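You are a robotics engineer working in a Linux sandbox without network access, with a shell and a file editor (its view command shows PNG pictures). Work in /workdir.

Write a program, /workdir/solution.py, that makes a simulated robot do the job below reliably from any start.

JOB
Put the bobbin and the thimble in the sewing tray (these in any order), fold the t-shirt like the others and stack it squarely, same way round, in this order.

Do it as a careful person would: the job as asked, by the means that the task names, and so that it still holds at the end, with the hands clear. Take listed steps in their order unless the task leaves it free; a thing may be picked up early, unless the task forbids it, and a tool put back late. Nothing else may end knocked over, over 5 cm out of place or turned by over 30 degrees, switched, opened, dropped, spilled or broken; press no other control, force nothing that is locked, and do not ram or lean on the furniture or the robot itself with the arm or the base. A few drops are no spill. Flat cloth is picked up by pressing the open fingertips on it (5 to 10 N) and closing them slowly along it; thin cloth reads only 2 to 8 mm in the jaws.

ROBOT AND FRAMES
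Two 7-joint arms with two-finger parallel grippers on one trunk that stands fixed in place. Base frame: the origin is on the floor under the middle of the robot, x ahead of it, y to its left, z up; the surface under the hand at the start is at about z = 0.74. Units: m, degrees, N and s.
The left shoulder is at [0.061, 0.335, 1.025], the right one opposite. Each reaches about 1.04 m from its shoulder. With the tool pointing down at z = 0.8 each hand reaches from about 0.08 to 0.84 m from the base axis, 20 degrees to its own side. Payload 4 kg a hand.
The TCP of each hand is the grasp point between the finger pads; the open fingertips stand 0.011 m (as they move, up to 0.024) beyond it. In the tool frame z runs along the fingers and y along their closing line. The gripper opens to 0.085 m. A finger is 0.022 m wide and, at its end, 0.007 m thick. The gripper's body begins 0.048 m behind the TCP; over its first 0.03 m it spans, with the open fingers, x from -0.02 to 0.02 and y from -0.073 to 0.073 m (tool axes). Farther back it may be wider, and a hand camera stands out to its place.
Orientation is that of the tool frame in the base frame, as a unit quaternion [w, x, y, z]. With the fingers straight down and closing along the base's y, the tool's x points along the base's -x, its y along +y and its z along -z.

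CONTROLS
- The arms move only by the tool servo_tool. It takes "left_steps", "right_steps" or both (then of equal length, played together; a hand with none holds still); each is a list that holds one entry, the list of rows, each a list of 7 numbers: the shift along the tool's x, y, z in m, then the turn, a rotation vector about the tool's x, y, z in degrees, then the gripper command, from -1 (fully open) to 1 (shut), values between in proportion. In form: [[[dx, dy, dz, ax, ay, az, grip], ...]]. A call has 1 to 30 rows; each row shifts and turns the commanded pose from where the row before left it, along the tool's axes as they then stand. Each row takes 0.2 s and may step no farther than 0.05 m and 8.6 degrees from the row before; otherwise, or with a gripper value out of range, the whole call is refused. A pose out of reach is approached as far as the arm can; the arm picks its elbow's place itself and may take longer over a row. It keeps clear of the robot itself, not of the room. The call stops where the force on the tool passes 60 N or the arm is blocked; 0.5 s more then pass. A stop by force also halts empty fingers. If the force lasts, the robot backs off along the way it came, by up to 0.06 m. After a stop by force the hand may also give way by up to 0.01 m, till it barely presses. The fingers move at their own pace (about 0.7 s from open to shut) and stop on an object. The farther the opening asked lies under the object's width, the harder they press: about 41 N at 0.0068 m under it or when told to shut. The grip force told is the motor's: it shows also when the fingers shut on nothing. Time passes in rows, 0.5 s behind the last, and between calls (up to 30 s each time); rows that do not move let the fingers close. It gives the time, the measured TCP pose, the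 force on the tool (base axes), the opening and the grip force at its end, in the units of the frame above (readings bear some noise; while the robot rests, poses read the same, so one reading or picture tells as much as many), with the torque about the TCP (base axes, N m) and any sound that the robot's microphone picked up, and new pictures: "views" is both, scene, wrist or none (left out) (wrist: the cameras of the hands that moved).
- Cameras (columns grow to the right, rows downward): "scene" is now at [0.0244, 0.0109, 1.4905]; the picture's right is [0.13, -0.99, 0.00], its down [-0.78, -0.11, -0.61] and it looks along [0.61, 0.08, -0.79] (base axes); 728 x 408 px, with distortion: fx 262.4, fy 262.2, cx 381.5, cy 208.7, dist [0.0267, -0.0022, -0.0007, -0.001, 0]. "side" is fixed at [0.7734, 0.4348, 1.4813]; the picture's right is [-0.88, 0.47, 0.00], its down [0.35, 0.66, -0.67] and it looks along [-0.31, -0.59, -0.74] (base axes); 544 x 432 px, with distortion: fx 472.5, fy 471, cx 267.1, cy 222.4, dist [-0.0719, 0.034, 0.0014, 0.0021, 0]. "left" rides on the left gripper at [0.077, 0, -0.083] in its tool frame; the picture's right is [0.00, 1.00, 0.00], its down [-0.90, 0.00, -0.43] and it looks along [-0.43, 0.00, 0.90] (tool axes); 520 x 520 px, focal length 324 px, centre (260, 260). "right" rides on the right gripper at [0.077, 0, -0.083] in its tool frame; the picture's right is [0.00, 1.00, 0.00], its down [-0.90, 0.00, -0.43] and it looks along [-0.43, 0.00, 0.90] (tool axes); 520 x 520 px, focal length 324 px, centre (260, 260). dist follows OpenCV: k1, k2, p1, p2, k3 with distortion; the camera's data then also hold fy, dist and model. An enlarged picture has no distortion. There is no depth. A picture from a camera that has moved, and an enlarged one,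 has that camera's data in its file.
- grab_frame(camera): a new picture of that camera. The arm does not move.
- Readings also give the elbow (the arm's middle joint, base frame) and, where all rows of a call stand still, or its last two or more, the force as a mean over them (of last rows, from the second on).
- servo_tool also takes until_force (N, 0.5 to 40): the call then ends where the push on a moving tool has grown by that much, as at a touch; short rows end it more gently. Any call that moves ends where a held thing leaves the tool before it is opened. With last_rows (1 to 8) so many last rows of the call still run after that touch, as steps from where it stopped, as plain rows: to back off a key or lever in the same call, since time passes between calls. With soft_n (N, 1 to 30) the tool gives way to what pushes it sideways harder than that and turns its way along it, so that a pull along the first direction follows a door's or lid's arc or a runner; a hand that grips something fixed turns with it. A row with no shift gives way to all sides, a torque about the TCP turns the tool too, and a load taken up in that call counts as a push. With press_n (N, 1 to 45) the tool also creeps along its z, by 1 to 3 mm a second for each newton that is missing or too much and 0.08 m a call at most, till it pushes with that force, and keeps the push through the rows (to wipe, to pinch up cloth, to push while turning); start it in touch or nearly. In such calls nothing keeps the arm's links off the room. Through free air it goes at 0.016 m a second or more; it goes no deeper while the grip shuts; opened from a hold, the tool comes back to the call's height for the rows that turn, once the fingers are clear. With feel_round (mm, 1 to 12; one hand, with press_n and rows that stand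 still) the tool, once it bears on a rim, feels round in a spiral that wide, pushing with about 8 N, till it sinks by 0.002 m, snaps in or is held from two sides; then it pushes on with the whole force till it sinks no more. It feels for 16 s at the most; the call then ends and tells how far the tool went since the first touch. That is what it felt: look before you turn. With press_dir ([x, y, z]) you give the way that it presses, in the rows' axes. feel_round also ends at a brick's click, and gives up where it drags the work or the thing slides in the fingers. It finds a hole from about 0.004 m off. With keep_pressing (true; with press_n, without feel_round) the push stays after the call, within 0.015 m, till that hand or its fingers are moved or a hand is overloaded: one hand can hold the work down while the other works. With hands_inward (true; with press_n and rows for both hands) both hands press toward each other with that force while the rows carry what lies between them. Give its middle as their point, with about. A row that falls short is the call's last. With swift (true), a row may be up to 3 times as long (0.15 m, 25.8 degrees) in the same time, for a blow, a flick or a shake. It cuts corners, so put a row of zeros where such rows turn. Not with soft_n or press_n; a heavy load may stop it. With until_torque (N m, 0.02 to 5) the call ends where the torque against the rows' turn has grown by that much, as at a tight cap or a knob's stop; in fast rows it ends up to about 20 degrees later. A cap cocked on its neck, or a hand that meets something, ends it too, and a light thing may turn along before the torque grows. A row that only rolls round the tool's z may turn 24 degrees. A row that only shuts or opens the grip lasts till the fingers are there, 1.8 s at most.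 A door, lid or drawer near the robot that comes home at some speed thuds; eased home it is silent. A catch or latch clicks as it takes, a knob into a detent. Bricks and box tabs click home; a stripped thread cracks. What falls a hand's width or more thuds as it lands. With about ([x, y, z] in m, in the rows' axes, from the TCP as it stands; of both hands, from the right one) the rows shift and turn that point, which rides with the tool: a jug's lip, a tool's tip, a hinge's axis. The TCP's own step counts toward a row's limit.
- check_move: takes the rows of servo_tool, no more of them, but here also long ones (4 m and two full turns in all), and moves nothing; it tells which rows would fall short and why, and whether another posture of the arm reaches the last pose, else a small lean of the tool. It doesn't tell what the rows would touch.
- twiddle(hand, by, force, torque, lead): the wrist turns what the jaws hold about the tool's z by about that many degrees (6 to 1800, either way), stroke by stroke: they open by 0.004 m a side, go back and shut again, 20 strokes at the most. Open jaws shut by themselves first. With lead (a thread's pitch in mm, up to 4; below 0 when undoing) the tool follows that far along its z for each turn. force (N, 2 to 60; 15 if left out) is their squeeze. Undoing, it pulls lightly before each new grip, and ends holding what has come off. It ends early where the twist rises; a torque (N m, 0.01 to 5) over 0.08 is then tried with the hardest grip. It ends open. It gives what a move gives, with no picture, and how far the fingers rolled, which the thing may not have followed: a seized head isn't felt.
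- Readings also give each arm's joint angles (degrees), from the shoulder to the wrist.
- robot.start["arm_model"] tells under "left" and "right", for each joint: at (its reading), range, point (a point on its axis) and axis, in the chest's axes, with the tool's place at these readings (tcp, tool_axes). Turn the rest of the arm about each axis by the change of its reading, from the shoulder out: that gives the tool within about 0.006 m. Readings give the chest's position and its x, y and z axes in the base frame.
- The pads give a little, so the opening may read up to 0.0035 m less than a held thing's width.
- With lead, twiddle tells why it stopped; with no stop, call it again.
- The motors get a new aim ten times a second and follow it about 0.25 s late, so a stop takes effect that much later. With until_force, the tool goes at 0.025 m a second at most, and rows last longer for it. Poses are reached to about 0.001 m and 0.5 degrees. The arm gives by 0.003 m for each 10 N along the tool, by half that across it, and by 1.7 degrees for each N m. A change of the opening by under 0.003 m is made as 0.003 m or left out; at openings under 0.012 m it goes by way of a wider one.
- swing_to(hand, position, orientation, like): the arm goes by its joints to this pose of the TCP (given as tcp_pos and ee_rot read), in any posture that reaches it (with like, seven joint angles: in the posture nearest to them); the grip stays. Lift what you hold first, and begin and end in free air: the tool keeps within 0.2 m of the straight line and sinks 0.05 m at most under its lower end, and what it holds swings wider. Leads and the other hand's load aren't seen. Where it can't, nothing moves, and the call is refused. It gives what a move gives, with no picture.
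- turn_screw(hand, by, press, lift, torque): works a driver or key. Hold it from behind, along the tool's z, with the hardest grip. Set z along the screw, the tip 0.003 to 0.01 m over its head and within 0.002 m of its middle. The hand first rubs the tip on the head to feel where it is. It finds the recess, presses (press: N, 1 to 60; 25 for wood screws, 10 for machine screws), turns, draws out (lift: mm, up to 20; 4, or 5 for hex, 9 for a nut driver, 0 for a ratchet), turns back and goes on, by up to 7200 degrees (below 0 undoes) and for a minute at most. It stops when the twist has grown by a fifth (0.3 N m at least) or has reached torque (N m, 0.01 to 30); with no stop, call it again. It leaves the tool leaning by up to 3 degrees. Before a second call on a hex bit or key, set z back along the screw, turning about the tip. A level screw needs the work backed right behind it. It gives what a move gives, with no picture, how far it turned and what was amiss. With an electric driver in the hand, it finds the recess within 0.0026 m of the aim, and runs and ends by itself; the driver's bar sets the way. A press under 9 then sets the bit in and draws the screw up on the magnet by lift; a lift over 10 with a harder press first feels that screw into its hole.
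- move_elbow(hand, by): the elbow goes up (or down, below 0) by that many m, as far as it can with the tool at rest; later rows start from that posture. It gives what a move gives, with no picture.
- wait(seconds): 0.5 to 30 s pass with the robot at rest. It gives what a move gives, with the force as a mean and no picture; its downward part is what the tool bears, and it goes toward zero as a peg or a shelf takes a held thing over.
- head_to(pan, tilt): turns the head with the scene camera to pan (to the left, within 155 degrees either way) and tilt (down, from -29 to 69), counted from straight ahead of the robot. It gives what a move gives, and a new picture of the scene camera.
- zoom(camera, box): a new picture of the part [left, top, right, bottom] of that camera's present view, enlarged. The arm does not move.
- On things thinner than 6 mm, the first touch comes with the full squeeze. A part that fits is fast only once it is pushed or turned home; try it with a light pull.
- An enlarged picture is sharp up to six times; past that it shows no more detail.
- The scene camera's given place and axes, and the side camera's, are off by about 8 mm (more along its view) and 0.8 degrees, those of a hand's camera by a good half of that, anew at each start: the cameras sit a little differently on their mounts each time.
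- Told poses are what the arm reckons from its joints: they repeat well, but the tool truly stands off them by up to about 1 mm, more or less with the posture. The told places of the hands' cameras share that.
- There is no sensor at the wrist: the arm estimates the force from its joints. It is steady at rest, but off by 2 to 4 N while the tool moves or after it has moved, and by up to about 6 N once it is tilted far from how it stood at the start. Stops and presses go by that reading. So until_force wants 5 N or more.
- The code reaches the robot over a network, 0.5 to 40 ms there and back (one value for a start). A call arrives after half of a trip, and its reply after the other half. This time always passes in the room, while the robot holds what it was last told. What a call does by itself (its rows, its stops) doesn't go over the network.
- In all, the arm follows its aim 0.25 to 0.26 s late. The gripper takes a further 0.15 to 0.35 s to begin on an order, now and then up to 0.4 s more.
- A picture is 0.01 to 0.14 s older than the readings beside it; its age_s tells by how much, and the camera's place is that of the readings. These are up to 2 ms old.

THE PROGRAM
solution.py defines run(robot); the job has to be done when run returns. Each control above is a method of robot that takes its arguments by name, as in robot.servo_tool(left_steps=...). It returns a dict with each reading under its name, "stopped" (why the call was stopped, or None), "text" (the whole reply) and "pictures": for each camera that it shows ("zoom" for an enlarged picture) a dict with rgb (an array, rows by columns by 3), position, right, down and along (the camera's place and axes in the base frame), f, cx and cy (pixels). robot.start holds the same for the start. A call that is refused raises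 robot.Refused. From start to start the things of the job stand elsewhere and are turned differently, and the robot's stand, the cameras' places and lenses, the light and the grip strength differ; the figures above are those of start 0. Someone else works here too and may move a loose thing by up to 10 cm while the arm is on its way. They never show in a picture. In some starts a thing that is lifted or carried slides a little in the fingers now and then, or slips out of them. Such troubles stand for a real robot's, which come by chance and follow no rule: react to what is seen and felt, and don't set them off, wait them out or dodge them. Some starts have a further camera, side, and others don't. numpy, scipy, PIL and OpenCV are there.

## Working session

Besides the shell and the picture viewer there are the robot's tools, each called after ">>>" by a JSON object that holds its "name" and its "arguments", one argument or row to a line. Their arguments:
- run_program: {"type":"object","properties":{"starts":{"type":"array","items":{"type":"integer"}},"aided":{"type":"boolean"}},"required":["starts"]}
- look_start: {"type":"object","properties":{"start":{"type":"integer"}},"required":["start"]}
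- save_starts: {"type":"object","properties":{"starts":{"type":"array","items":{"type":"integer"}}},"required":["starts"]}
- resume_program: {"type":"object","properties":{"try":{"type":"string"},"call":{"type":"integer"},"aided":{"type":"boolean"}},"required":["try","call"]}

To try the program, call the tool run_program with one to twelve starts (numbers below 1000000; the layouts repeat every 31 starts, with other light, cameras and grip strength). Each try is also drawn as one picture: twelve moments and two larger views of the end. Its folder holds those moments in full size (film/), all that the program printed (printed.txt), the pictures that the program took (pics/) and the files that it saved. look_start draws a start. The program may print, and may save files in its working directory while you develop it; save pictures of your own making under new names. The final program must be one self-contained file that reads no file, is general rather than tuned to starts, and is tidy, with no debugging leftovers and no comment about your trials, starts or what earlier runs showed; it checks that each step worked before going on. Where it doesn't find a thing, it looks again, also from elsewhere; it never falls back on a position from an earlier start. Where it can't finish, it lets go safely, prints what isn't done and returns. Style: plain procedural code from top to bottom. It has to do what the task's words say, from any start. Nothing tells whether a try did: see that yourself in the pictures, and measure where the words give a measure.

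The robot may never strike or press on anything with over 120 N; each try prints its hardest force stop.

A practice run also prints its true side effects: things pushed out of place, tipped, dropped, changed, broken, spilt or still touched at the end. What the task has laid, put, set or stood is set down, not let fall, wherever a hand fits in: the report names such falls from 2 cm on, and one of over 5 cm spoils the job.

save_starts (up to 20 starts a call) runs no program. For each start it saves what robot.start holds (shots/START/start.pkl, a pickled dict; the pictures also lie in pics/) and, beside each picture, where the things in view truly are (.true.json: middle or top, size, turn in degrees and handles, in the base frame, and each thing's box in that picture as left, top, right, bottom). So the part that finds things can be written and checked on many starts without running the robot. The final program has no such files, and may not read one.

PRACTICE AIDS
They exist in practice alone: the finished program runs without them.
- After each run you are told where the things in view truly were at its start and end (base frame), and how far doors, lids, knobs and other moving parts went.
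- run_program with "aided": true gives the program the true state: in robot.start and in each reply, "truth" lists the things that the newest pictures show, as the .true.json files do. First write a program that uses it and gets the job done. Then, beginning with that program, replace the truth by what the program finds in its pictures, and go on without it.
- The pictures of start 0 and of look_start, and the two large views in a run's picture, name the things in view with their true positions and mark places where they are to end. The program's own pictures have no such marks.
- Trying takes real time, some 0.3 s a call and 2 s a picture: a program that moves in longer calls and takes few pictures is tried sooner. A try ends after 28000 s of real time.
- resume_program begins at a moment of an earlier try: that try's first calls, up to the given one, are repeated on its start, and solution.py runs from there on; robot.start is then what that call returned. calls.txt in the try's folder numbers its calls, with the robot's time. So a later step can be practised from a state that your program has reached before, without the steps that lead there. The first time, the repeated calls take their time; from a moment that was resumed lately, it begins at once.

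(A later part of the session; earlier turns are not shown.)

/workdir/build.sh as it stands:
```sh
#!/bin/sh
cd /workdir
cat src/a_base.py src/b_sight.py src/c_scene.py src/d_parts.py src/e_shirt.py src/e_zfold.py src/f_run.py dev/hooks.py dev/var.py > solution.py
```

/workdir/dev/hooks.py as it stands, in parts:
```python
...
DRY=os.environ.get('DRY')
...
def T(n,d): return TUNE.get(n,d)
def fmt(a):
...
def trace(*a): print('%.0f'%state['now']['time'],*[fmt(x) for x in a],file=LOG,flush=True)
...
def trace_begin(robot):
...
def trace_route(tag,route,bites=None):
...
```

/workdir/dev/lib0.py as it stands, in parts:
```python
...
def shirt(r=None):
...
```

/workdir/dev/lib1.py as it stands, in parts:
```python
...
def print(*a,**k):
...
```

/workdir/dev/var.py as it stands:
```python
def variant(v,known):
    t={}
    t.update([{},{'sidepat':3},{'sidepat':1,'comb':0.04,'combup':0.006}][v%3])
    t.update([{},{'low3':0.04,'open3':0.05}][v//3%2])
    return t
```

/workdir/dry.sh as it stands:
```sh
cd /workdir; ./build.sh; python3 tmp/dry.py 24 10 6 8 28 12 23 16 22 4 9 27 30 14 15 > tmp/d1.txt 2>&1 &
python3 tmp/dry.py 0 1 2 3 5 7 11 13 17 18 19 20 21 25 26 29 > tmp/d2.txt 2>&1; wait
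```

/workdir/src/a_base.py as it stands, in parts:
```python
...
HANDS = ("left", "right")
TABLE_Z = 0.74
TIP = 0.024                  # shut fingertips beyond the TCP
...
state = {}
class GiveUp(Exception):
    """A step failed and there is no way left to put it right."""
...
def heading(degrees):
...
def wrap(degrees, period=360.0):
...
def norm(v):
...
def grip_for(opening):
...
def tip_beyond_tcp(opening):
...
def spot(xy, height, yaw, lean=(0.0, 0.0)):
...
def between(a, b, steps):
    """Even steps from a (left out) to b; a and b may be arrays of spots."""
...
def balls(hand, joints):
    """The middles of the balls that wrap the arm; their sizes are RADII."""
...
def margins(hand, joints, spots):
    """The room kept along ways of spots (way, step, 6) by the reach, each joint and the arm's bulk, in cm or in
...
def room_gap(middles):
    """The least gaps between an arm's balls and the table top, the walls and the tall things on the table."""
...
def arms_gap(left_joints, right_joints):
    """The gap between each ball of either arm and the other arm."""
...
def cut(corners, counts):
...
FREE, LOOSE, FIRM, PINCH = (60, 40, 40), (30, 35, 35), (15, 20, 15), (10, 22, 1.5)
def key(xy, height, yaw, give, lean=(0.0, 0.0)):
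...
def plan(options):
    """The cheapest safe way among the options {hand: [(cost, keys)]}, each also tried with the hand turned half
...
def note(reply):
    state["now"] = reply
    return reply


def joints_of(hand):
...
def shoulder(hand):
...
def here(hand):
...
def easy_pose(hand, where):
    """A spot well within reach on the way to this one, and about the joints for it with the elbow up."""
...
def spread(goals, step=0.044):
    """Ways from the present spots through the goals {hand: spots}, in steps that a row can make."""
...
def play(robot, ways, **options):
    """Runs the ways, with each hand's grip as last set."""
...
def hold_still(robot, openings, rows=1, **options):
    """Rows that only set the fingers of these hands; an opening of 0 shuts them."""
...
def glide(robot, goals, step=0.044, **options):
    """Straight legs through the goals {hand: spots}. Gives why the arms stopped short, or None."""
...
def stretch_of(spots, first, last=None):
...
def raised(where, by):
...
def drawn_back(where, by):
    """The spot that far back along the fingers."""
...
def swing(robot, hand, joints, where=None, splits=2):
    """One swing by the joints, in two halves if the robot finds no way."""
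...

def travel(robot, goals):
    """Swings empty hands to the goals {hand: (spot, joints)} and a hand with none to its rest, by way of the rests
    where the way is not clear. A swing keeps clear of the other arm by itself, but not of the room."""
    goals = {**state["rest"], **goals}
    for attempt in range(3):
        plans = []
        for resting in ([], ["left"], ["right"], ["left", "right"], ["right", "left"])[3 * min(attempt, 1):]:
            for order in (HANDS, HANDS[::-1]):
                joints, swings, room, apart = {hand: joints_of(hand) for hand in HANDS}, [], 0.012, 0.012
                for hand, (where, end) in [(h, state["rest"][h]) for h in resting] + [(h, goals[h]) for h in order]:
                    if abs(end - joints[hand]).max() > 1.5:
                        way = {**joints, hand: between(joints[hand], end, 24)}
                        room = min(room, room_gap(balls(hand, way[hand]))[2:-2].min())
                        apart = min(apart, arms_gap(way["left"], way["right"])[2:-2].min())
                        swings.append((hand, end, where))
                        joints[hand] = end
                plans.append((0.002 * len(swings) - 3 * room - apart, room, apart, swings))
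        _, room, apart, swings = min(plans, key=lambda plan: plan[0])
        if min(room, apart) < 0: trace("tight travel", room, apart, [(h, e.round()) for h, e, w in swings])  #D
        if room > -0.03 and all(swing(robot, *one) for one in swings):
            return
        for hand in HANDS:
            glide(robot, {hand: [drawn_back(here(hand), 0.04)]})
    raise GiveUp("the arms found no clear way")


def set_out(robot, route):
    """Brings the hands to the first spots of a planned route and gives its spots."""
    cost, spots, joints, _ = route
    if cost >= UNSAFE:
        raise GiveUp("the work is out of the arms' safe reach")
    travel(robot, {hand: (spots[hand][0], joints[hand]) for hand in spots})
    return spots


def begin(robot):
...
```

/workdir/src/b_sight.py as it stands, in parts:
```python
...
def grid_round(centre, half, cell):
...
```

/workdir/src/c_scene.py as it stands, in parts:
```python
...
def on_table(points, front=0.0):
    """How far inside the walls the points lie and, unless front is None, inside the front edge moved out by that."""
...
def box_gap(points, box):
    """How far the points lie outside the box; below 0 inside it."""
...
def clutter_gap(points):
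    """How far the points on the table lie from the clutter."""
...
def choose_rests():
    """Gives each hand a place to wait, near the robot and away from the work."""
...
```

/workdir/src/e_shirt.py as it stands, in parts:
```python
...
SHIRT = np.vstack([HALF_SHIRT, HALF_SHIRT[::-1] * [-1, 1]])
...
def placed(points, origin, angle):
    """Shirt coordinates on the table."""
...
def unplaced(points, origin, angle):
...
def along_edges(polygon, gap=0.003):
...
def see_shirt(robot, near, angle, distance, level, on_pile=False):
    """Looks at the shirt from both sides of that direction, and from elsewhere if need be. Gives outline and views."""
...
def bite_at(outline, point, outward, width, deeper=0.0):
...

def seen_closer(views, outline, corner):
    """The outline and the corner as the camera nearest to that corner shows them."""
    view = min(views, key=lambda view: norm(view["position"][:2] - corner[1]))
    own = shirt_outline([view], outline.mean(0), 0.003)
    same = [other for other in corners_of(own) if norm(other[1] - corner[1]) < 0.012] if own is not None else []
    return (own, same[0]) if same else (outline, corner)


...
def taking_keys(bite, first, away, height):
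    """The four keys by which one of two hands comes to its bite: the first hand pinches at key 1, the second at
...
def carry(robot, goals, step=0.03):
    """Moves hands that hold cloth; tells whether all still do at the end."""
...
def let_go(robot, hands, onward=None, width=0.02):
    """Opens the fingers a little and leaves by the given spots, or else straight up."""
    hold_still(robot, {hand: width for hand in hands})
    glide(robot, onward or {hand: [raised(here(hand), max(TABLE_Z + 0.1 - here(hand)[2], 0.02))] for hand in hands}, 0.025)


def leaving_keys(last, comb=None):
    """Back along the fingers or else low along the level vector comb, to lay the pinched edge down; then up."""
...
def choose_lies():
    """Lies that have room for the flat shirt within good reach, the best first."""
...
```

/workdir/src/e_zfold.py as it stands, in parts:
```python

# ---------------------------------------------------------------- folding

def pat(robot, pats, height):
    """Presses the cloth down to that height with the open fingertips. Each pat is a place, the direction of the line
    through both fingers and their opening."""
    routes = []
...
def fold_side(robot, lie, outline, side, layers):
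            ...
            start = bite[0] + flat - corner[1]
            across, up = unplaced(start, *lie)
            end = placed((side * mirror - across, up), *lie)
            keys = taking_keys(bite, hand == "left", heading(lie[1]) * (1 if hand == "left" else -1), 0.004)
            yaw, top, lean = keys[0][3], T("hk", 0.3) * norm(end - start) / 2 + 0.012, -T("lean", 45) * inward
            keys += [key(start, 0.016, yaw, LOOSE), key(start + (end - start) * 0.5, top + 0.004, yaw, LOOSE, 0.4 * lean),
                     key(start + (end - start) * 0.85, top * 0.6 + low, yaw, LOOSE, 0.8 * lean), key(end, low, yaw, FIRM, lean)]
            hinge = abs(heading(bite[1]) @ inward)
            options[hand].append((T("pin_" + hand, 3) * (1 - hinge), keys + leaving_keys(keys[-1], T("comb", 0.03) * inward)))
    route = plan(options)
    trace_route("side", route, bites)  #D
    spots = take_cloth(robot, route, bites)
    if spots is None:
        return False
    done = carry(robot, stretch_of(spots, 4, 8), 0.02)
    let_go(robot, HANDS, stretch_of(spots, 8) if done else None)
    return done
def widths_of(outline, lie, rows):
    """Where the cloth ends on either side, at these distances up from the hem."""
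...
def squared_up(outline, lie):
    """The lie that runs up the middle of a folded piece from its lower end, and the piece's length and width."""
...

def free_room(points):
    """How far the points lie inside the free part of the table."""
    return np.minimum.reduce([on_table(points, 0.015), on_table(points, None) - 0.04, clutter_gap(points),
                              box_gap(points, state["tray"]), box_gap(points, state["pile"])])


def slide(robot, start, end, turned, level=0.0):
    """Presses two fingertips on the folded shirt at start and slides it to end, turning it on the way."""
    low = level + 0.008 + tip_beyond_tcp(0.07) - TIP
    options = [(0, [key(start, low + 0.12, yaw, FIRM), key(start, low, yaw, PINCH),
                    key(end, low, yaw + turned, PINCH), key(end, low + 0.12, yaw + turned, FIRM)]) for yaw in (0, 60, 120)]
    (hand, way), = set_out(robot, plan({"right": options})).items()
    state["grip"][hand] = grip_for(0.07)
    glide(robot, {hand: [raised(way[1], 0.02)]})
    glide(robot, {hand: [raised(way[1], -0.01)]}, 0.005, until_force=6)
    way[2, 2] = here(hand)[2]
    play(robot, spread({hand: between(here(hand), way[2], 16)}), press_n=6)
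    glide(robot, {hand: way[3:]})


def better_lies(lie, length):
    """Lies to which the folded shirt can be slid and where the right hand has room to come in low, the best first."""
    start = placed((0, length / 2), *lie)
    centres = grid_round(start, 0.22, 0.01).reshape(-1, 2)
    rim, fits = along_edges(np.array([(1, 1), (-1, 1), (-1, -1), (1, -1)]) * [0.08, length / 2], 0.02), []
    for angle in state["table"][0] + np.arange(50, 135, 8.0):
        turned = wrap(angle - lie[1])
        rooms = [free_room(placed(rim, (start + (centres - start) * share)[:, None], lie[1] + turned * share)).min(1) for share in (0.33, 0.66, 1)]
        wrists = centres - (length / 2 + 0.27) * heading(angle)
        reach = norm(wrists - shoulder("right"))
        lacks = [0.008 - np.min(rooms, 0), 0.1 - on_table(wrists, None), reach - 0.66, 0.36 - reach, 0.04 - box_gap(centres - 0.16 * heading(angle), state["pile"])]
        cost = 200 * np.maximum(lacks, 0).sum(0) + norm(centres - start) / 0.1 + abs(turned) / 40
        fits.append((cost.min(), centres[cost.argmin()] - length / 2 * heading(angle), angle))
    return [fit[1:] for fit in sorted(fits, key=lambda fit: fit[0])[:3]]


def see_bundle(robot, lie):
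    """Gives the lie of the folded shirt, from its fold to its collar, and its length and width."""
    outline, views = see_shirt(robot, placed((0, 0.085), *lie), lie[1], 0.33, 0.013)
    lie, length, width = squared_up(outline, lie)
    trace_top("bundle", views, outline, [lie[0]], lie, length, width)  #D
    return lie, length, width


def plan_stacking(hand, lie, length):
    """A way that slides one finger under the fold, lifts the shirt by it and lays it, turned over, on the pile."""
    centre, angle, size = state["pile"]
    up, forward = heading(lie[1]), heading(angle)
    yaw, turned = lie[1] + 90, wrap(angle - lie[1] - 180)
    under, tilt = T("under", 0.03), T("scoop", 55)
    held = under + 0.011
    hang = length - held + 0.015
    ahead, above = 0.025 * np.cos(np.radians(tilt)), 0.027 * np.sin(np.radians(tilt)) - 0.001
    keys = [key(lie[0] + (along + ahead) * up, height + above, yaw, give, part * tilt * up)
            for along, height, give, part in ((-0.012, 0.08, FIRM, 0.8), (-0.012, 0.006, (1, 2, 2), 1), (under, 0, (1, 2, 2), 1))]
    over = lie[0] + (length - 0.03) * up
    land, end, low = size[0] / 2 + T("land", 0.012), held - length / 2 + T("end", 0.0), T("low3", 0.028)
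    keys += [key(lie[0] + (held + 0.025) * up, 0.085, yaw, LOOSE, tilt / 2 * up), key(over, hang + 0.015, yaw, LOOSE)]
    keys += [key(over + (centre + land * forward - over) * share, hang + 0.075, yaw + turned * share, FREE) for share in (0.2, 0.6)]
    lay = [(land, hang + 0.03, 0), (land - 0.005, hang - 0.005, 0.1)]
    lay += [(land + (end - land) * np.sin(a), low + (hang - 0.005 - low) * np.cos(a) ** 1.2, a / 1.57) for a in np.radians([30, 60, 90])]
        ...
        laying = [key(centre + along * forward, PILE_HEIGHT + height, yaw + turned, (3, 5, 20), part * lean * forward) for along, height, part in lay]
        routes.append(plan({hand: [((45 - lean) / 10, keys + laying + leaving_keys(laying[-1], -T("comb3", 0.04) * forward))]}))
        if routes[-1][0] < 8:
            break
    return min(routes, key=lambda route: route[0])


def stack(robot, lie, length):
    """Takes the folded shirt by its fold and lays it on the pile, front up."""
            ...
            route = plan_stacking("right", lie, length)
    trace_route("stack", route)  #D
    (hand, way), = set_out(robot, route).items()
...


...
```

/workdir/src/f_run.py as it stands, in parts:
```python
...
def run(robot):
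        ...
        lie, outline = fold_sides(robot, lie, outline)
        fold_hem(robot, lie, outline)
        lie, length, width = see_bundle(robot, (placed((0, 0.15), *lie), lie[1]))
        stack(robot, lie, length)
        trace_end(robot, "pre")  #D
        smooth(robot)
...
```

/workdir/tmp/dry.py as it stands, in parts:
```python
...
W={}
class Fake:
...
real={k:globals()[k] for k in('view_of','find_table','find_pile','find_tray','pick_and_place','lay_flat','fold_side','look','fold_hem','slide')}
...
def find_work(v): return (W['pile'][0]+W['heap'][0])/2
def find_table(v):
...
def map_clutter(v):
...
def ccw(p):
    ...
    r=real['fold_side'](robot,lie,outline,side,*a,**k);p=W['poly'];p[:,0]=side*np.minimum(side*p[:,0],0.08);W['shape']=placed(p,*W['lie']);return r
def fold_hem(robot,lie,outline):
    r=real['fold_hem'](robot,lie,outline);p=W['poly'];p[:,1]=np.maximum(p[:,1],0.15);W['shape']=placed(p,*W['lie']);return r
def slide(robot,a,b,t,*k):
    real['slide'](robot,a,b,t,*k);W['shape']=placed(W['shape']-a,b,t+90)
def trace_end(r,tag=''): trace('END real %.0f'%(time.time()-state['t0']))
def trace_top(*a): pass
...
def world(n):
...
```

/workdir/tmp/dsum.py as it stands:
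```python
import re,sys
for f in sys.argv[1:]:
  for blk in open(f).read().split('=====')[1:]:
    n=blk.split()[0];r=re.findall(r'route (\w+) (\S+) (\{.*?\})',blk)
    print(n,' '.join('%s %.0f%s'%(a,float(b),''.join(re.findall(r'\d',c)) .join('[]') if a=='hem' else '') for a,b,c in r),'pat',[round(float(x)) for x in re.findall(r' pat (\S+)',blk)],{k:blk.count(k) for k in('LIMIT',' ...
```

View /workdir/tmp/a.png

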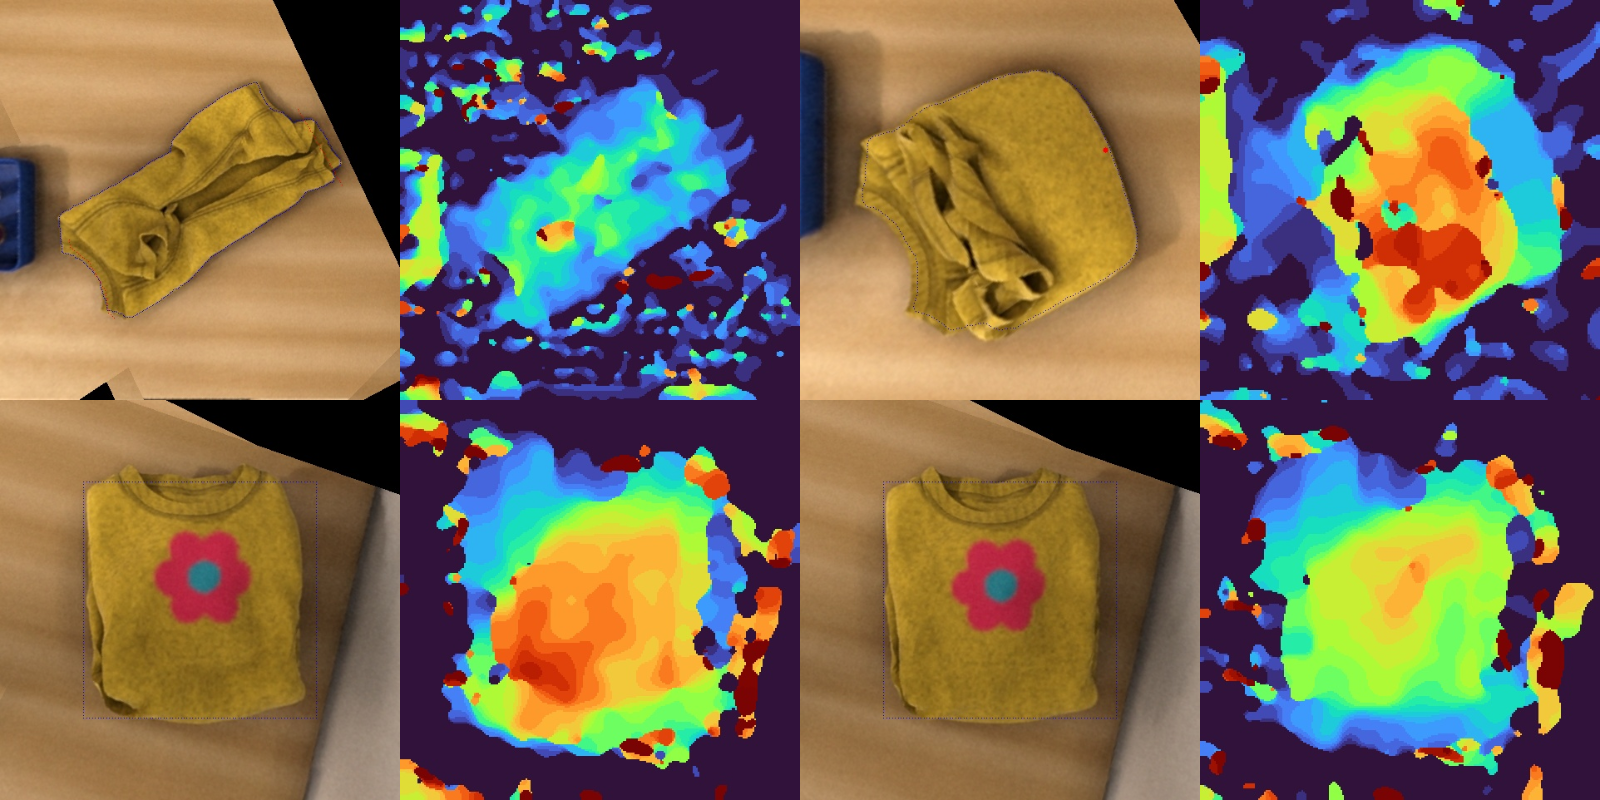

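```bash
cd /workdir && python3 - <<'E'
s=open('src/a_base.py').read()
a=s.index('def travel(robot, goals):');b=s.index('def set_out(')
s=s[:a]+'''def swings_between(hand, joints, end):
    """The joints to swing through from these joints {hand: joints} to end, with the arm lifted at either end where
    that keeps it clearer. Gives their cost, the room that they keep and the joints."""
    start, lift, options = joints[hand], np.eye(7)[1], []
    for first, last in ((0, 0), (0, 14), (14, 0), (14, 14), (0, 26), (26, 0), (26, 26)):
        stops = [start - first * lift] * (first > 0) + [end - last * lift] * (last > 0) + [end]
        way = {**joints, hand: cut(np.array([start] + stops), [16] * len(stops))[1:-2]}
        room = min(room_gap(balls(hand, way[hand])).min(), 0.012)
        apart = min(arms_gap(way["left"], way["right"]).min(), 0.012)
        options.append((0.003 * len(stops) + 3 * (0.012 - room) + 0.012 - apart, room, stops))
        if min(room, apart) == 0.012:
            break
    return min(options, key=lambda option: option[0])


def travel(robot, goals):
    """Swings empty hands to the goals {hand: (spot, joints)} and a hand with none to its rest, by way of the rests
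    where the way is not clear. A swing keeps clear of the other arm by itself, but not of the room."""
    goals = {**state["rest"], **goals}
    for attempt in range(3):
        plans = []
        for resting in ([], ["left"], ["right"], ["left", "right"], ["right", "left"])[3 * min(attempt, 1):]:
            for order in (HANDS, HANDS[::-1]):
                joints, swings, total, least = {hand: joints_of(hand) for hand in HANDS}, [], 0.0, 1.0
                for hand, (where, end) in [(h, state["rest"][h]) for h in resting] + [(h, goals[h]) for h in order]:
                    if abs(end - joints[hand]).max() > 1.5:
                        cost, room, stops = swings_between(hand, joints, end)
                        swings += [(hand, stop, None) for stop in stops[:-1]] + [(hand, end, where)]
                        joints[hand], total, least = end, total + cost, min(least, room)
                plans.append((total, least, swings))
            if min(plan[0] for plan in plans) < 0.013:
                break
        total, least, swings = min(plans, key=lambda plan: plan[0])
        if total > 0.03: trace("tight travel", total, least, [(h, e.round()) for h, e, w in swings])  #D
        if least > -0.03 and all(swing(robot, *one) for one in swings):
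            return
        for hand in HANDS:
            glide(robot, {hand: [drawn_back(here(hand), 0.04)]})
    raise GiveUp("the arms found no clear way")


'''+s[b:]
s=s.replace('''    state["now"] = reply
    return reply
''','''    state["now"] = reply
    trace_note(reply)  #D
    return reply
''')
open('src/a_base.py','w').write(s)
h=open('dev/hooks.py').read()
h+='''JL=None if DRY else open('joints.txt','w')
def trace_note(r):
    if DRY: return
    print('%.1f'%r['time'],*[fmt(np.array(r[h+k],float).round(d)) for h in HANDS for k,d in(('_joint angles',0),('_tcp_pos',3),('_wrist_force',0),('_opening',4))],(r.get('stopped') or '')[:90],file=JL,flush=True)
    if r.get('stopped') and 'as much as was asked' not in r['stopped']: trace('STOP',r['stopped'][:110],*[np.array(r[h+'_joint angles']).round() for h in HANDS],*[np.array(r[h+'_wrist_force']).round() for h in HANDS])
'''
open('dev/hooks.py','w').write(h)
E
echo 'def variant(v,known): return {}' > dev/var.py
time sh dry.sh; python3 tmp/dsum.py tmp/d1.txt tmp/d2.txt
```

```text
24 lay 4 side 1 side 8 hem 6[01] stack 5 pat [0] {'tight': 1}
10 lay 20 side 28 side 22 hem 1528[20] pat [] {'GIVEUP': 1}
6 lay 9 side 9 side 3 hem 15[20] stack 5 pat [0] {}
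8 lay 13 side 19 side 11 hem 13[00] stack 3 pat [0] {}
28 lay 5 side 8 side 18 hem 4[10] stack0 1019 stack 3 pat [0] {}
12 lay 14 side 28 side 17 hem 42[20] stack0 1417 stack 2 pat [0] {}
23 lay 12 side 19 side 10 hem 25[20] stack0 1223 stack 1 pat [0] {}
16 lay 10 side 13 side 7 hem 25[20] stack0 1094 stack 3 pat [0] {}
22 lay 12 side 12 side 7 hem 21[20] stack0 1077 stack 4 pat [0] {'LIMIT': 6, 'tight': 1}
4 lay 1018 lay 1024 lay 9 side 10 side 8 hem 7[00] stack 6 pat [0] {}
9 lay 6 side 6 side 6 hem 9[01] stack 4 pat [0] {}
27 lay 7 side 10 side 7 hem 9[00] stack 9 pat [0] {}
30 lay 1020 lay 14 side 28 side 12 hem 21[10] stack 4 pat [0] {'tight': 1}
14 lay 4794 lay 4268 lay 4929 lay 6345 pat [] {'NOLOOK': 1, 'GIVEUP': 1}
15 lay 8 side 15 side 6 hem 18[20] stack0 1040 stack 2 pat [0] {}
0 lay 10 side 11 side 6 hem 12[00] stack 4 pat [0] {}
1 lay 7 side 9 side 4 hem 14[20] stack0 1037 stack 5 pat [0] {'tight': 1}
2 lay 2 side 1 side 9 hem 5[00] stack0 1027 stack 8 pat [0] {'ARMSGAP': 1, 'tight': 1}
3 lay 2 side 1 side 8 hem 5[00] stack0 23 stack 5 pat [0] {'tight': 1}
5 lay 3 side 4 side 10 hem 4[10] stack0 1054 stack 9 pat [0] {}
7 lay 7 side 14 side 7 hem 18[20] stack0 1131 stack 3 pat [0] {'tight': 1}
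11 lay 8 side 14 side 6 hem 15[20] stack0 1076 stack 2 pat [0] {}
13 lay 5 side 3 side 6 hem 9[00] stack0 21 stack 11 pat [0] {}
17 lay 4 side 3 side 4 hem 10[20] stack 5 pat [0] {'ARMSGAP': 1, 'tight': 2}
18 lay 10 side 9 side 3 hem 14[20] stack0 1050 stack 4 pat [0] {'tight': 1}
19 lay 3 side 2 side 10 hem 4[10] stack0 1023 stack 6 pat [0] {}
20 lay 6 side 4 side 2 hem 14[20] stack 7 pat [0] {'tight': 1}
21 lay 4 side 7 side 2 hem 15[20] stack0 14 stack 3 pat [0] {'tight': 1}
25 lay 1018 lay 11 side 22 side 13 hem 21[20] stack0 1197 stack 5 pat [0] {}
26 lay 9 side 9 side 4 hem 17[20] stack0 1014 stack 5 pat [0] {'tight': 1}
29 lay 4 side 7 side 6 hem 6[00] stack0 30 stack 4 pat [0] {}
real	7m44.182s
user	14m48.716s
sys	0m3.584s
```

```bash
cd /workdir && grep -E ' pile |mount' runs/028_start2/log.txt | cut -c1-330; grep -E 'mount' runs/028_start14/log.txt | cut -c1-330; awk '/===== 22/,/===== 4/' tmp/d1.txt | grep -E -B1 -A1 'LIMIT|tight' | cut -c1-250 | head -20; grep -h -E 'tight|ARMSGAP' tmp/d?.txt | cut -c1-200; python3 - <<'E'
import cv2,numpy as np
a=cv2.imread('runs/028_start14/map.jpg');b=cv2.imread('runs/028_start2/side1_4.jpg')
cv2.imwrite('tmp/a.png',np.hstack([a,cv2.resize(b,(len(a),len(a)))]))
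E
```

```text
60 pile [ 0.492 -0.359] 3 [0.166 0.161 0.166 0.161] [3.364 1.673 1.855 1.871] [-0.015  0.004]
60 mount ([-3.  -1.1  5.4  0.2 -0.2  0.2] [ 0.9 -3.1  4.3 -0.3 -0.2  0.3]) table (-0.2556 0.2004) (0.8464 0.4911) tray ([0.434 0.141] 180 [0.128 0.098]) pile ([ 0.492 -0.359] 3 [0.166 0.161]) rest ([  0.38    0.445   1.02  199.744   0.      0.   ] [   0.399   -0.361    1.02  -185.256    0.       0.   ])
53 mount ([ 1.9 -2.   8.1  0.   0.  -0.1] [-0.4  1.8  5.2 -0.4 -0.4 -0. ]) table (45.21 0.4999) (1.144 0.4979) tray ([0.474 0.375] 137 [0.127 0.097]) pile ([0.782 0.28 ] 53 [0.166 0.162]) rest ([  0.202   0.639   1.02  245.211   0.      0.   ] [   0.368   -0.185    1.02  -154.789    0.       0.   ])
0 TUNE {}
0 tight travel 0.08792 -0.01531 ((left [ 36.  29.   2.  66.   5.  76. -35.]) (right [-21.   5.  -0. 101.   0.  73.   0.]))
26 hover bobbin right [ 0.503 -0.214] [ 0.503 -0.214]
--
124 pinch left [ 0.766 -0.027  0.747  7.605 14.56   1.886] 0.011 0.1
   LIMIT right [ 13.  87.  12.   0.   7.  83. -63.]
   LIMIT right [ 13.  87.  12.   0.   7.  83. -63.]
   LIMIT right [ 13.  87.  12.   0.   7.  83. -63.]
128 pinch right [   0.853   -0.256    0.748 -229.922   13.569  -15.849] 0.011 0
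   LIMIT right [ -4. 125. -14. -79. -23. 105. -47.]
131 carry None (0.011 0.011)
   LIMIT right [ -4. 125. -14. -79. -23. 105. -47.]
   LIMIT right [ -6. 115. -15. -82. -25. 118. -51.]
141 route hem 21.23 {'left': 2, 'right': 0} real 17 (220 310)
0 tight travel 0.03299 0.004002 ((left [ 42.   8.   0.  95.   8.  68. -44.]) (right [-21. -21.  -0. 101.   0.  73.   0.]) (right [-21.   5.  -0. 101.   0.  73.   0.]))
0 tight travel 0.08792 -0.01531 ((left [ 36.  29.   2.  66.   5.  76. -35.]) (right [-21.   5.  -0. 101.   0.  73.   0.]))
0 tight travel 0.05121 -0.002071 ((left [ 26.  22.   1.  77.   4.  71. -26.]) (right [ -6. -21.  -0. 101.   0.  73.   0.]) (right [ -6.   5.  -0. 101.   0.  73.   0.]))
0 tight travel 0.04185 0.00105 ((left [ 24.   7.   0.  97.   5.  66. -26.]) (right [ -6. -21.  -0. 101.   0.  73.   0.]) (right [ -6.   5.  -0. 101.   0.  73.   0.]))
0 tight travel 0.0925 -0.01683 ((left [ 40.  -1.  -1. 105.   8.  67. -44.]) (right [ -6.   5.  -0. 101.   0.  73.   0.]))
   ARMSGAP -0.004
0 tight travel 0.05448 -0.003161 ((left [ 42.   0.  -1. 104.   8.  68. -46.]) (right [ -6. -21.  -0. 101.   0.  73.   0.]) (right [ -6.   5.  -0. 101.   0.  73.   0.]))
0 tight travel 0.1193 -0.02576 ((left [ 31.  17.   1.  84.   5.  70. -31.]) (right [-21.   5.  -0. 101.   0.  73.   0.]))
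0 tight travel 0.04836 -0.001119 ((left [ 30.   9.   0.  94.   6.  67. -32.]) (right [ -6. -21.  -0. 101.   0.  73.   0.]) (right [ -6.   5.  -0. 101.   0.  73.   0.]))
141 tight travel 0.03854 0.012 ((right [ -6.   5.  -0. 101.   0.  73.   0.]) (left [60. 67.  7. 28. 10. 75.  1.]) (right [ -6. -21.  -0. 101.   0.  73.   0.]) (right [26. 49.  7. 60. 14. 66.  4.]))
   ARMSGAP -0.008
0 tight travel 0.07972 -0.01157 ((left [ 35.  12.   1.  91.   7.  68. -37.]) (right [-21. -21.  -0. 101.   0.  73.   0.]) (right [-21.   5.  -0. 101.   0.  73.   0.]))
0 tight travel 0.1315 -0.02984 ((left [ 37.   5.  -0.  99.   7.  67. -40.]) (right [-21.   5.  -0. 101.   0.  73.   0.]))
0 tight travel 0.09376 -0.01625 ((left [ 41.   8.   0.  96.   8.  68. -43.]) (right [-21. -21.  -0. 101.   0.  73.   0.]) (right [-21.   5.  -0. 101.   0.  73.   0.]))
0 tight travel 0.05104 -0.002013 ((left [ 25.   7.   0.  97.   5.  66. -26.]) (right [ -6. -21.  -0. 101.   0.  73.   0.]) (right [ -6.   5.  -0. 101.   0.  73.   0.]))
```

View /workdir/tmp/a.png

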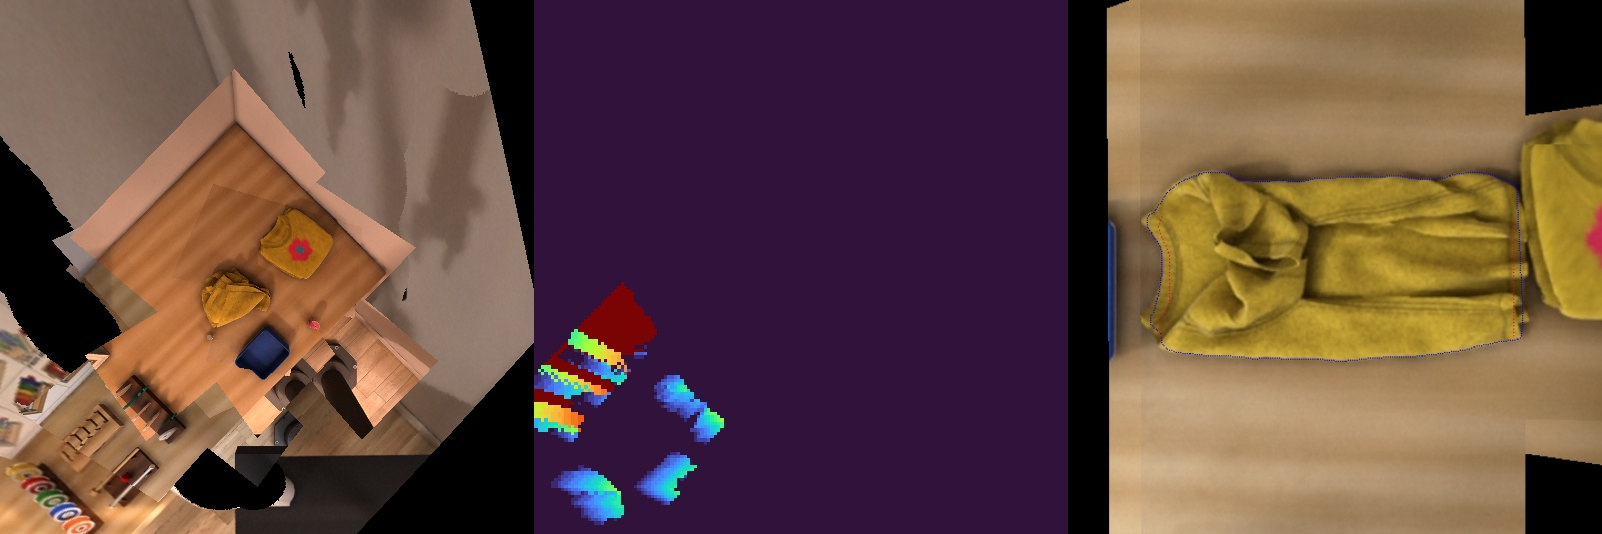

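```bash
cd /workdir && python3 - <<'E'
s=open('src/a_base.py').read()
s=s.replace('''    start, lift, options = joints[hand], np.eye(7)[1], []
''','''    start, lift, options = joints[hand], np.eye(7)[1], []
    lack = min(room_gap(balls(hand, start[None])).min(), 0)
''').replace("room = min(room_gap(balls(hand, way[hand])).min(), 0.012)","room = min(room_gap(balls(hand, way[hand])).min() - lack, 0.012)")
s=s.replace("if min(room, apart) == 0.012:","if min(room, apart) > (0.0 if lack else 0.01):")
open('src/a_base.py','w').write(s)

s=open('src/e_shirt.py').read()
s=s.replace('''def seen_closer(''','''def crowding(bite):
    """A cost for a bite whose outer finger comes down close to the tray or the pile."""
    place, outward, width = bite
    finger = place + (width / 2 + 0.005) * heading(outward) + np.outer([-0.011, 0.011], heading(outward + 90))
    return 1500 * max(0.015 - min(box_gap(finger, state[name]).min() for name in ("tray", "pile")), 0)


def seen_closer(''')
s=s.replace('''    glide(robot, onward or {hand: [raised(here(hand), max(TABLE_Z + 0.1 - here(hand)[2], 0.02))] for hand in hands}, 0.025)
''','''    glide(robot, onward or {hand: [raised(here(hand), max(TABLE_Z + 0.1 - here(hand)[2], 0.02))] for hand in hands}, 0.025)
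    hold_still(robot, {hand: 0.06 for hand in hands})
''')
open('src/e_shirt.py','w').write(s)

s=open('src/e_zfold.py').read()
s=s.replace('''options[hand].append((T("pin_" + hand, 3) * (1 - hinge), keys''','''options[hand].append((T("pin_" + hand, 3) * (1 - hinge) + crowding(bite), keys''')
a=s.index('def fold_hem(');b=s.index('def see_bundle(')
s=s[:a]+'''def free_room(points):
    """How far the points lie inside the free part of the table."""
    return np.minimum.reduce([on_table(points, 0.015), on_table(points, None) - 0.04, clutter_gap(points),
                              box_gap(points, state["tray"]), box_gap(points, state["pile"])])


def slide(robot, start, end, turned, along, level=0.0):
    """Presses two fingertips on the folded shirt at start and slides it to end, turning it on the way."""
    low = level + 0.008 + tip_beyond_tcp(0.07) - TIP
    options = [(more / 20, [key(start, low + 0.12, yaw, FIRM), key(start, low, yaw, PINCH),
                            key(end, low, yaw + turned, PINCH), key(end, low + 0.12, yaw + turned, FIRM)])
               for more in (0, 45, 90) for yaw in {along + 90 - more, along + 90 + more % 90}]
    (hand, way), = set_out(robot, min((plan({hand: options}) for hand in HANDS), key=lambda route: route[0])).items()
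    state["grip"][hand] = grip_for(0.07)
    glide(robot, {hand: [raised(way[1], 0.03)]})
    glide(robot, {hand: [raised(way[1], -0.01)]}, 0.005, until_force=6)
    way[2, 2] = here(hand)[2]
    play(robot, spread({hand: between(here(hand), way[2], 16)}), press_n=6)
    glide(robot, {hand: way[3:]})


def better_lies(lie, length):
    """Lies to which the strip or the folded shirt can be slid and where the hands have room to go on, the best first."""
    start = placed((0, length / 2), *lie)
    centres = grid_round(start, 0.24, 0.01).reshape(-1, 2)
    centres = centres[free_room(centres) > 0.08]
    rim, fits = along_edges(np.array([(1, 1), (-1, 1), (-1, -1), (1, -1)]) * [0.08, length / 2], 0.025), []
    first = min(free_room(placed(rim, start, lie[1])).min(), 0.008)
    for angle in state["table"][0] + np.arange(40, 135, 8.0):
        turned = wrap(angle - lie[1])
        rooms = [free_room(placed(rim, (start + (centres - start) * share)[:, None], lie[1] + turned * share)).min(1) - need
                 for share, need in ((0.25, first), (0.5, first), (0.75, first), (1, 0.012))]
        ends, folds = centres - length / 2 * heading(angle), centres + (length / 2 - 0.17) * heading(angle)
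        wrists = folds - 0.27 * heading(angle)
        reach = norm(wrists - shoulder("right"))
        lacks = [0.1 - on_table(wrists, None), reach - 0.66, 0.36 - reach, 0.04 - box_gap(folds - 0.075 * heading(angle), state["pile"])]
        if length > 0.25:
            corners = [placed((side * 0.06, 0), ends, angle) for side in (-1, 1)]
            lacks = [lack / 4 for lack in lacks] + [(norm(corner - shoulder(hand)) - 0.7) / 2 for hand, corner in zip(HANDS, corners)]
            lacks += [2 * (0.025 - free_room(corner - 0.01 * heading(angle))) for corner in corners]
        cost = 200 * np.maximum(lacks, 0).sum(0) - 800 * np.minimum(np.min(rooms, 0), 0) + norm(centres - start) / 0.1 + abs(turned) / 40
        fits.append((cost.min(), ends[cost.argmin()], angle))
    return [fit[1:] for fit in sorted(fits, key=lambda fit: fit[0])[:3]]


def see_folded(robot, lie, length):
    """Looks at the strip or the folded shirt. Gives its lie, from its lower end to its collar, its length and outline."""
    outline, views = see_shirt(robot, placed((0, length / 2), *lie), lie[1], 0.4 if length > 0.25 else 0.33, 0.006 if length > 0.25 else 0.013)
    lie, length, width = squared_up(outline, lie)
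    trace_top("strip" if length > 0.25 else "bundle", views, outline, [lie[0]], lie, length, width)  #D
    return lie, length, outline


def make_room(robot, planner, lie, length, outline, fair):
    """Plans the next step, and first slides the shirt to a better place if the step's cost here is more than fair.
    Gives the plan and the shirt's lie."""
    work = planner(lie, length, outline)
    if work[0][0] > fair:
        trace_route("first", work[0])  #D
        goals = [(planner(goal, length, placed(unplaced(outline, *lie), *goal))[0][0], goal) for goal in better_lies(lie, length)]
        cost, goal = min(goals, key=lambda option: option[0])
        trace("goal", cost, goal)  #D
        if cost < work[0][0] - 4:
            slide(robot, placed((0, length / 2), *lie), placed((0, length / 2), *goal), wrap(goal[1] - lie[1]), lie[1])
            lie, length, outline = see_folded(robot, goal, length)
            work = planner(lie, length, outline)
    return work, lie


def plan_hem(lie, length, outline):
    """A way that takes the hem with both hands and lays it below the collar. Also gives the bites."""
    up = heading(lie[1])
    options, bites = {}, {}
    for hand, side in zip(HANDS, (-1, 1)):
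        edge = abs(widths_of(outline, lie, [0.02])[0, (side + 1) // 2])
        bites[hand] = [bite_at(outline, placed((side * across, along), *lie), lie[1] + 180 + side * turned, T("w2", 0.03))
                       for across, along, turned in ((edge - 0.021, 0, 0), (edge - 0.012, 0.004, 40), (edge, 0.014, 90))]
        options[hand] = []
        for cost, bite in zip(T("hemcost", (0, 3, 6)), bites[hand]):
            keys = taking_keys(bite, hand == "left", side * heading(lie[1] - 90), 0.008)
            across, along = unplaced(bite[0], *lie)
            start, end = bite[0], placed((across, length - T("short", 0.033) - along), *lie)
            yaw, lean = keys[0][3], -35 * up
            keys += [key(start + (end - start) * share, height, yaw, LOOSE, part * lean)
                     for share, height, part in ((0.2, 0.068, 0), (0.5, 0.11, 0.3), (0.82, 0.08, 0.8), (1, 0.026, 1))]
            options[hand].append((cost + crowding(bite), keys + leaving_keys(keys[-1], 0.02 * up)))
    return plan(options), bites


def fold_hem(robot, lie, outline):
    """Folds the strip's lower half up over its upper half. Gives the lie, length and outline of the folded shirt."""
    lie, length, _ = squared_up(outline, lie)
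    (route, bites), lie = make_room(robot, plan_hem, lie, length, outline, T("fair", 10))
    trace_route("hem", route, bites)  #D
    spots = take_cloth(robot, route, bites, 7, T("slide2", 0.0))
    if spots is not None:
        done = carry(robot, stretch_of(spots, 4, 8), 0.025)
        let_go(robot, HANDS, stretch_of(spots, 8) if done else None)
    return see_folded(robot, (placed((0, length - 0.17), *lie), lie[1]), 0.17)


# ---------------------------------------------------------------- stacking

'''+s[s.index('def plan_stacking('):]
s=s.replace('def plan_stacking(hand, lie, length):','def plan_stacking(lie, length, outline):').replace('routes.append(plan({hand: [((45 - lean)','routes.append(plan({"right": [((45 - lean)')
s=s.replace('''        if routes[-1][0] < 8:
            break
    return min(routes, key=lambda route: route[0])
''','''        if routes[-1][0] < 8:
            break
    return min(routes, key=lambda route: route[0]), None
''')
a=s.index('def stack(');b=s.index('    trace_route("stack", route)')
s=s[:a]+'''def stack(robot, lie, length, outline):
    """Takes the folded shirt by its fold and lays it on the pile, front up."""
    (route, _), _ = make_room(robot, plan_stacking, lie, length, outline, 12)
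'''+s[b:]
open('src/e_zfold.py','w').write(s)

s=open('src/f_run.py').read()
s=s.replace('''        fold_hem(robot, lie, outline)
        lie, length, width = see_bundle(robot, (placed((0, 0.15), *lie), lie[1]))
        stack(robot, lie, length)
''','''        lie, length, outline = fold_hem(robot, lie, outline)
        if length > 0.22: raise GiveUp("hem not folded")  #D
        stack(robot, lie, length, outline)
''')
open('src/f_run.py','w').write(s)

s=open('tmp/dry.py').read()
a=s.index('def fold_hem(');b=s.index('def slide(')
s=s[:a]+'''real['take_cloth']=take_cloth;real['plan_hem']=plan_hem
def plan_hem(lie,length,outline): W['hem']=1;return real['plan_hem'](lie,length,outline)
def take_cloth(*a):
    r=real['take_cloth'](*a)
    if W.pop('hem',0): p=W['poly'];p[:,1]=np.maximum(p[:,1],0.15);W['shape']=placed(p,*W['lie'])
    return r
'''+s[b:]
s=s.replace("W['shape']=placed(W['shape']-a,b,t+90)","W['shape']=placed(W['shape']-a,b,t+90);W['lie']=(placed(W['lie'][0]-a,b,t+90),W['lie'][1]+t)")
open('tmp/dry.py','w').write(s)
E
sed -i 's/ 30 14 15/ 30 15/' dry.sh; time sh dry.sh; python3 tmp/dsum.py tmp/d1.txt tmp/d2.txt
```

```text
Still running in the background as job /tmp/bash_jobs.1000/d80fda398a5b (pid 7525).
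```

```bash
cat /tmp/bash_jobs.1000/d80fda398a5b/stdout /tmp/bash_jobs.1000/d80fda398a5b/stderr; cd /workdir; grep -h -A12 Traceback tmp/d?.txt | head -30
```

```text
24 lay 4 side 1 side 8 hem 6[01] stack 5 pat [0] {}
10 lay 20 side 28 side 22 first 1528 hem 41[10] stack 7 pat [0] {}
6 lay 9 side 9 side 3 first 15 hem 6[10] first 2152 stack 17 pat [0] {}
8 lay 13 side 19 side 11 first 13 hem 6[10] stack 12 pat [0] {}
28 lay 5 side 8 side 18 hem 4[10] first 1019 stack 3 pat [0] {}
12 lay 14 side 28 side 17 first 42 hem 16[10] stack 6 pat [0] {}
23 lay 12 side 19 side 10 first 25 hem 16[00] first 1094 stack 13 pat [0] {}
16 lay 10 side 13 side 7 first 25 hem 9[00] first 1090 stack 8 pat [0] {}
22 lay 12 side 12 side 7 first 21 hem 14[00] stack 9 pat [0] {'LIMIT': 7}
4 lay 1018 lay 1024 lay 9 side 10 side 8 first 12 hem 4[10] first 12 stack 6 pat [0] {}
9 lay 6 side 6 side 6 hem 9[01] stack 4 pat [0] {}
27 lay 7 side 10 side 7 first 12 hem 6[10] first 1026 stack 16 pat [0] {}
30 lay 1020 lay 14 side 28 side 12 first 21 hem 16[10] stack 4 pat [0] {}
15 lay 8 side 20 side 6 first 18 hem 9[00] first 1122 stack 18 pat [0] {}
0 lay 10 side 11 side 6 first 12 hem 12[00] stack 4 pat [0] {}
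1 lay 7 side 9 side 4 first 14 hem 14[20] first 1037 stack 5 pat [0] {}
2 lay 2 side 1 side 9 hem 5[00] first 1027 stack 8 pat [0] {'ARMSGAP': 1, 'tight': 1}
3 lay 2 side 1 side 8 hem 7[20] first 1020 stack 6 pat [0] {}
5 lay 3 side 4 side 10 hem 4[10] first 1075 stack 13 pat [0] {}
7 lay 7 side 14 side 7 first 18 hem 10[00] first 1075 stack 22 pat [0] {'tight': 1}
11 lay 8 side 14 side 6 first 15 hem 15[20] first 1076 stack 2 pat [0] {}
13 lay 5 side 3 side 6 hem 9[00] first 21 stack 6 pat [0] {}
17 lay 4 side 3 side 4 first 15 hem 4[10] first 1024 stack 10 pat [0] {}
18 lay 10 side 10 side 3 first 14 hem 12[01] first 19 stack 10 pat [0] {'tight': 1}
19 lay 3 side 2 side 10 hem 4[10] first 1023 stack 9 pat [0] {}
20 lay 6 side 4 side 2 first 14 hem 8[10] first 1081 stack 47 pat [0] {'tight': 1}
21 lay 4 side 12 side 2 first 15 hem 9[00] first 1084 stack 18 pat [0] {'tight': 1}
25 lay 1018 lay 11 side 22 side 13 first 21 hem 17[00] first 13 stack 7 pat [0] {'ARMSGAP': 1}
26 lay 9 side 9 side 4 first 17 hem 12[00] first 1115 stack 1054 pat [] {'GIVEUP': 1}
29 lay 4 side 7 side 9 hem 6[00] first 26 stack 26 pat [0] {'LIMIT': 6}

real	13m59.459s
user	27m21.773s
sys	0m3.173s
```

```bash
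cd /workdir && python3 - <<'E'
s=open('src/e_zfold.py').read()
a=s.index('def better_lies(');b=s.index('def see_folded(')
s=s[:a]+'''def scooping_lack(folds, angle):
    """By how much the right arm lacks room to come in low at each of these places, heading that way."""
    ends = np.array([spot(fold, 0.03, angle - 270, SCOOP_LEAN * heading(angle)) for fold in folds])
    first, joints = easy_pose("right", ends[len(ends) // 2])
    figures = margins("right", joints, between(np.broadcast_to(first, ends.shape), ends, 5))[0][:, -1]
    return np.maximum(1.5 - figures, 0).sum(1)


def better_lies(lie, length):
    """Lies to which the strip or the folded shirt can be slid and where the hands have room to go on, the best first."""
    start = placed((0, length / 2), *lie)
    grid = grid_round(start, 0.27, 0.015).reshape(-1, 2)
    grid = grid[free_room(grid) > 0.08]
    rim, fits = along_edges(np.array([(1, 1), (-1, 1), (-1, -1), (1, -1)]) * [0.078, length / 2], 0.025), []
    first = min(free_room(placed(rim, start, lie[1])).min() - 0.004, 0.005)
    for angle in state["table"][0] + np.arange(30, 145, 8.0):
        turned = wrap(angle - lie[1])
        room = np.min([free_room(placed(rim, (start + (grid - start) * share)[:, None], lie[1] + turned * share)).min(1) - need
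                       for share, need in ((0.25, first), (0.5, first), (0.75, first), (1, 0.01))], 0)
        centres = grid[room >= 0]
        if not len(centres):
            continue
        ends = centres - length / 2 * heading(angle)
        cost = 2 * scooping_lack(ends + (length - 0.17) * heading(angle), angle)
        if length > 0.25:
            cost = np.minimum(cost, 3)
            for hand, side in zip(HANDS, (-1, 1)):
                corner = placed((side * 0.06, 0), ends, angle)
                cost += 60 * np.maximum(norm(corner - shoulder(hand)) - 0.7, 0) + 400 * np.maximum(0.025 - free_room(corner - 0.01 * heading(angle)), 0)
        cost += norm(centres - start) / 0.1 + abs(turned) / 40
        fits.append((cost.min(), ends[cost.argmin()], angle))
    return [fit[1:] for fit in sorted(fits, key=lambda fit: fit[0])[:3]]


'''+s[b:]
s=s.replace('''        cost, goal = min(goals, key=lambda option: option[0])
''','''        cost, goal = min(goals + [(work[0][0], lie)], key=lambda option: option[0])
''')
s=s.replace('''under, tilt = T("under", 0.03), T("scoop", 55)''','''under, tilt = T("under", 0.03), SCOOP_LEAN''')
s=s.replace('''# ---------------------------------------------------------------- folding
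''','''# ---------------------------------------------------------------- folding

SCOOP_LEAN = 55.0            # how far the hand leans to slide a finger under the folded shirt

''')
open('src/e_zfold.py','w').write(s)
E
./build.sh
cat > tmp/dry2.py <<'E'
import sys;ARGS=sys.argv[1:];sys.argv=sys.argv[:1]
exec(open('/workdir/tmp/dry.py').read())
for n in ARGS:
    print('=====',n);n=int(n);world(n);state.clear();robot=Fake(n);begin(robot);trace_begin(robot);state['middle']=find_work(0);find_table(0);state['doubt']=0.005;state['tray']=W['tray'];state['pile']=W['pile'];map_clutter(0);choose_rests()
    state['eye']='right';lie=choose_lies()[0];W['lie']=lie;p=W['poly']=SHIRT.copy();p[:,0]=np.clip(p[:,0],-0.078,0.078);W['shape']=placed(p,*lie)
    try:
        stack(robot,*fold_hem(robot,lie,ccw(W['shape'])));trace_end(0)
    except GiveUp as e: print('GIVEUP',e)
E
cat > dry2.sh <<'E'
cd /workdir; ./build.sh; python3 tmp/dry2.py 24 10 6 8 28 12 23 16 22 4 9 27 30 15 29 > tmp/d1.txt 2>&1 &
python3 tmp/dry2.py 0 1 2 3 5 7 11 13 17 18 19 20 21 25 26 > tmp/d2.txt 2>&1; wait; python3 tmp/dsum.py tmp/d1.txt tmp/d2.txt
E
export OMP_NUM_THREADS=1 OPENBLAS_NUM_THREADS=1; time sh dry2.sh
```

```text
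Still running in the background as job /tmp/bash_jobs.1000/4545f05d97ff (pid 7657).
```

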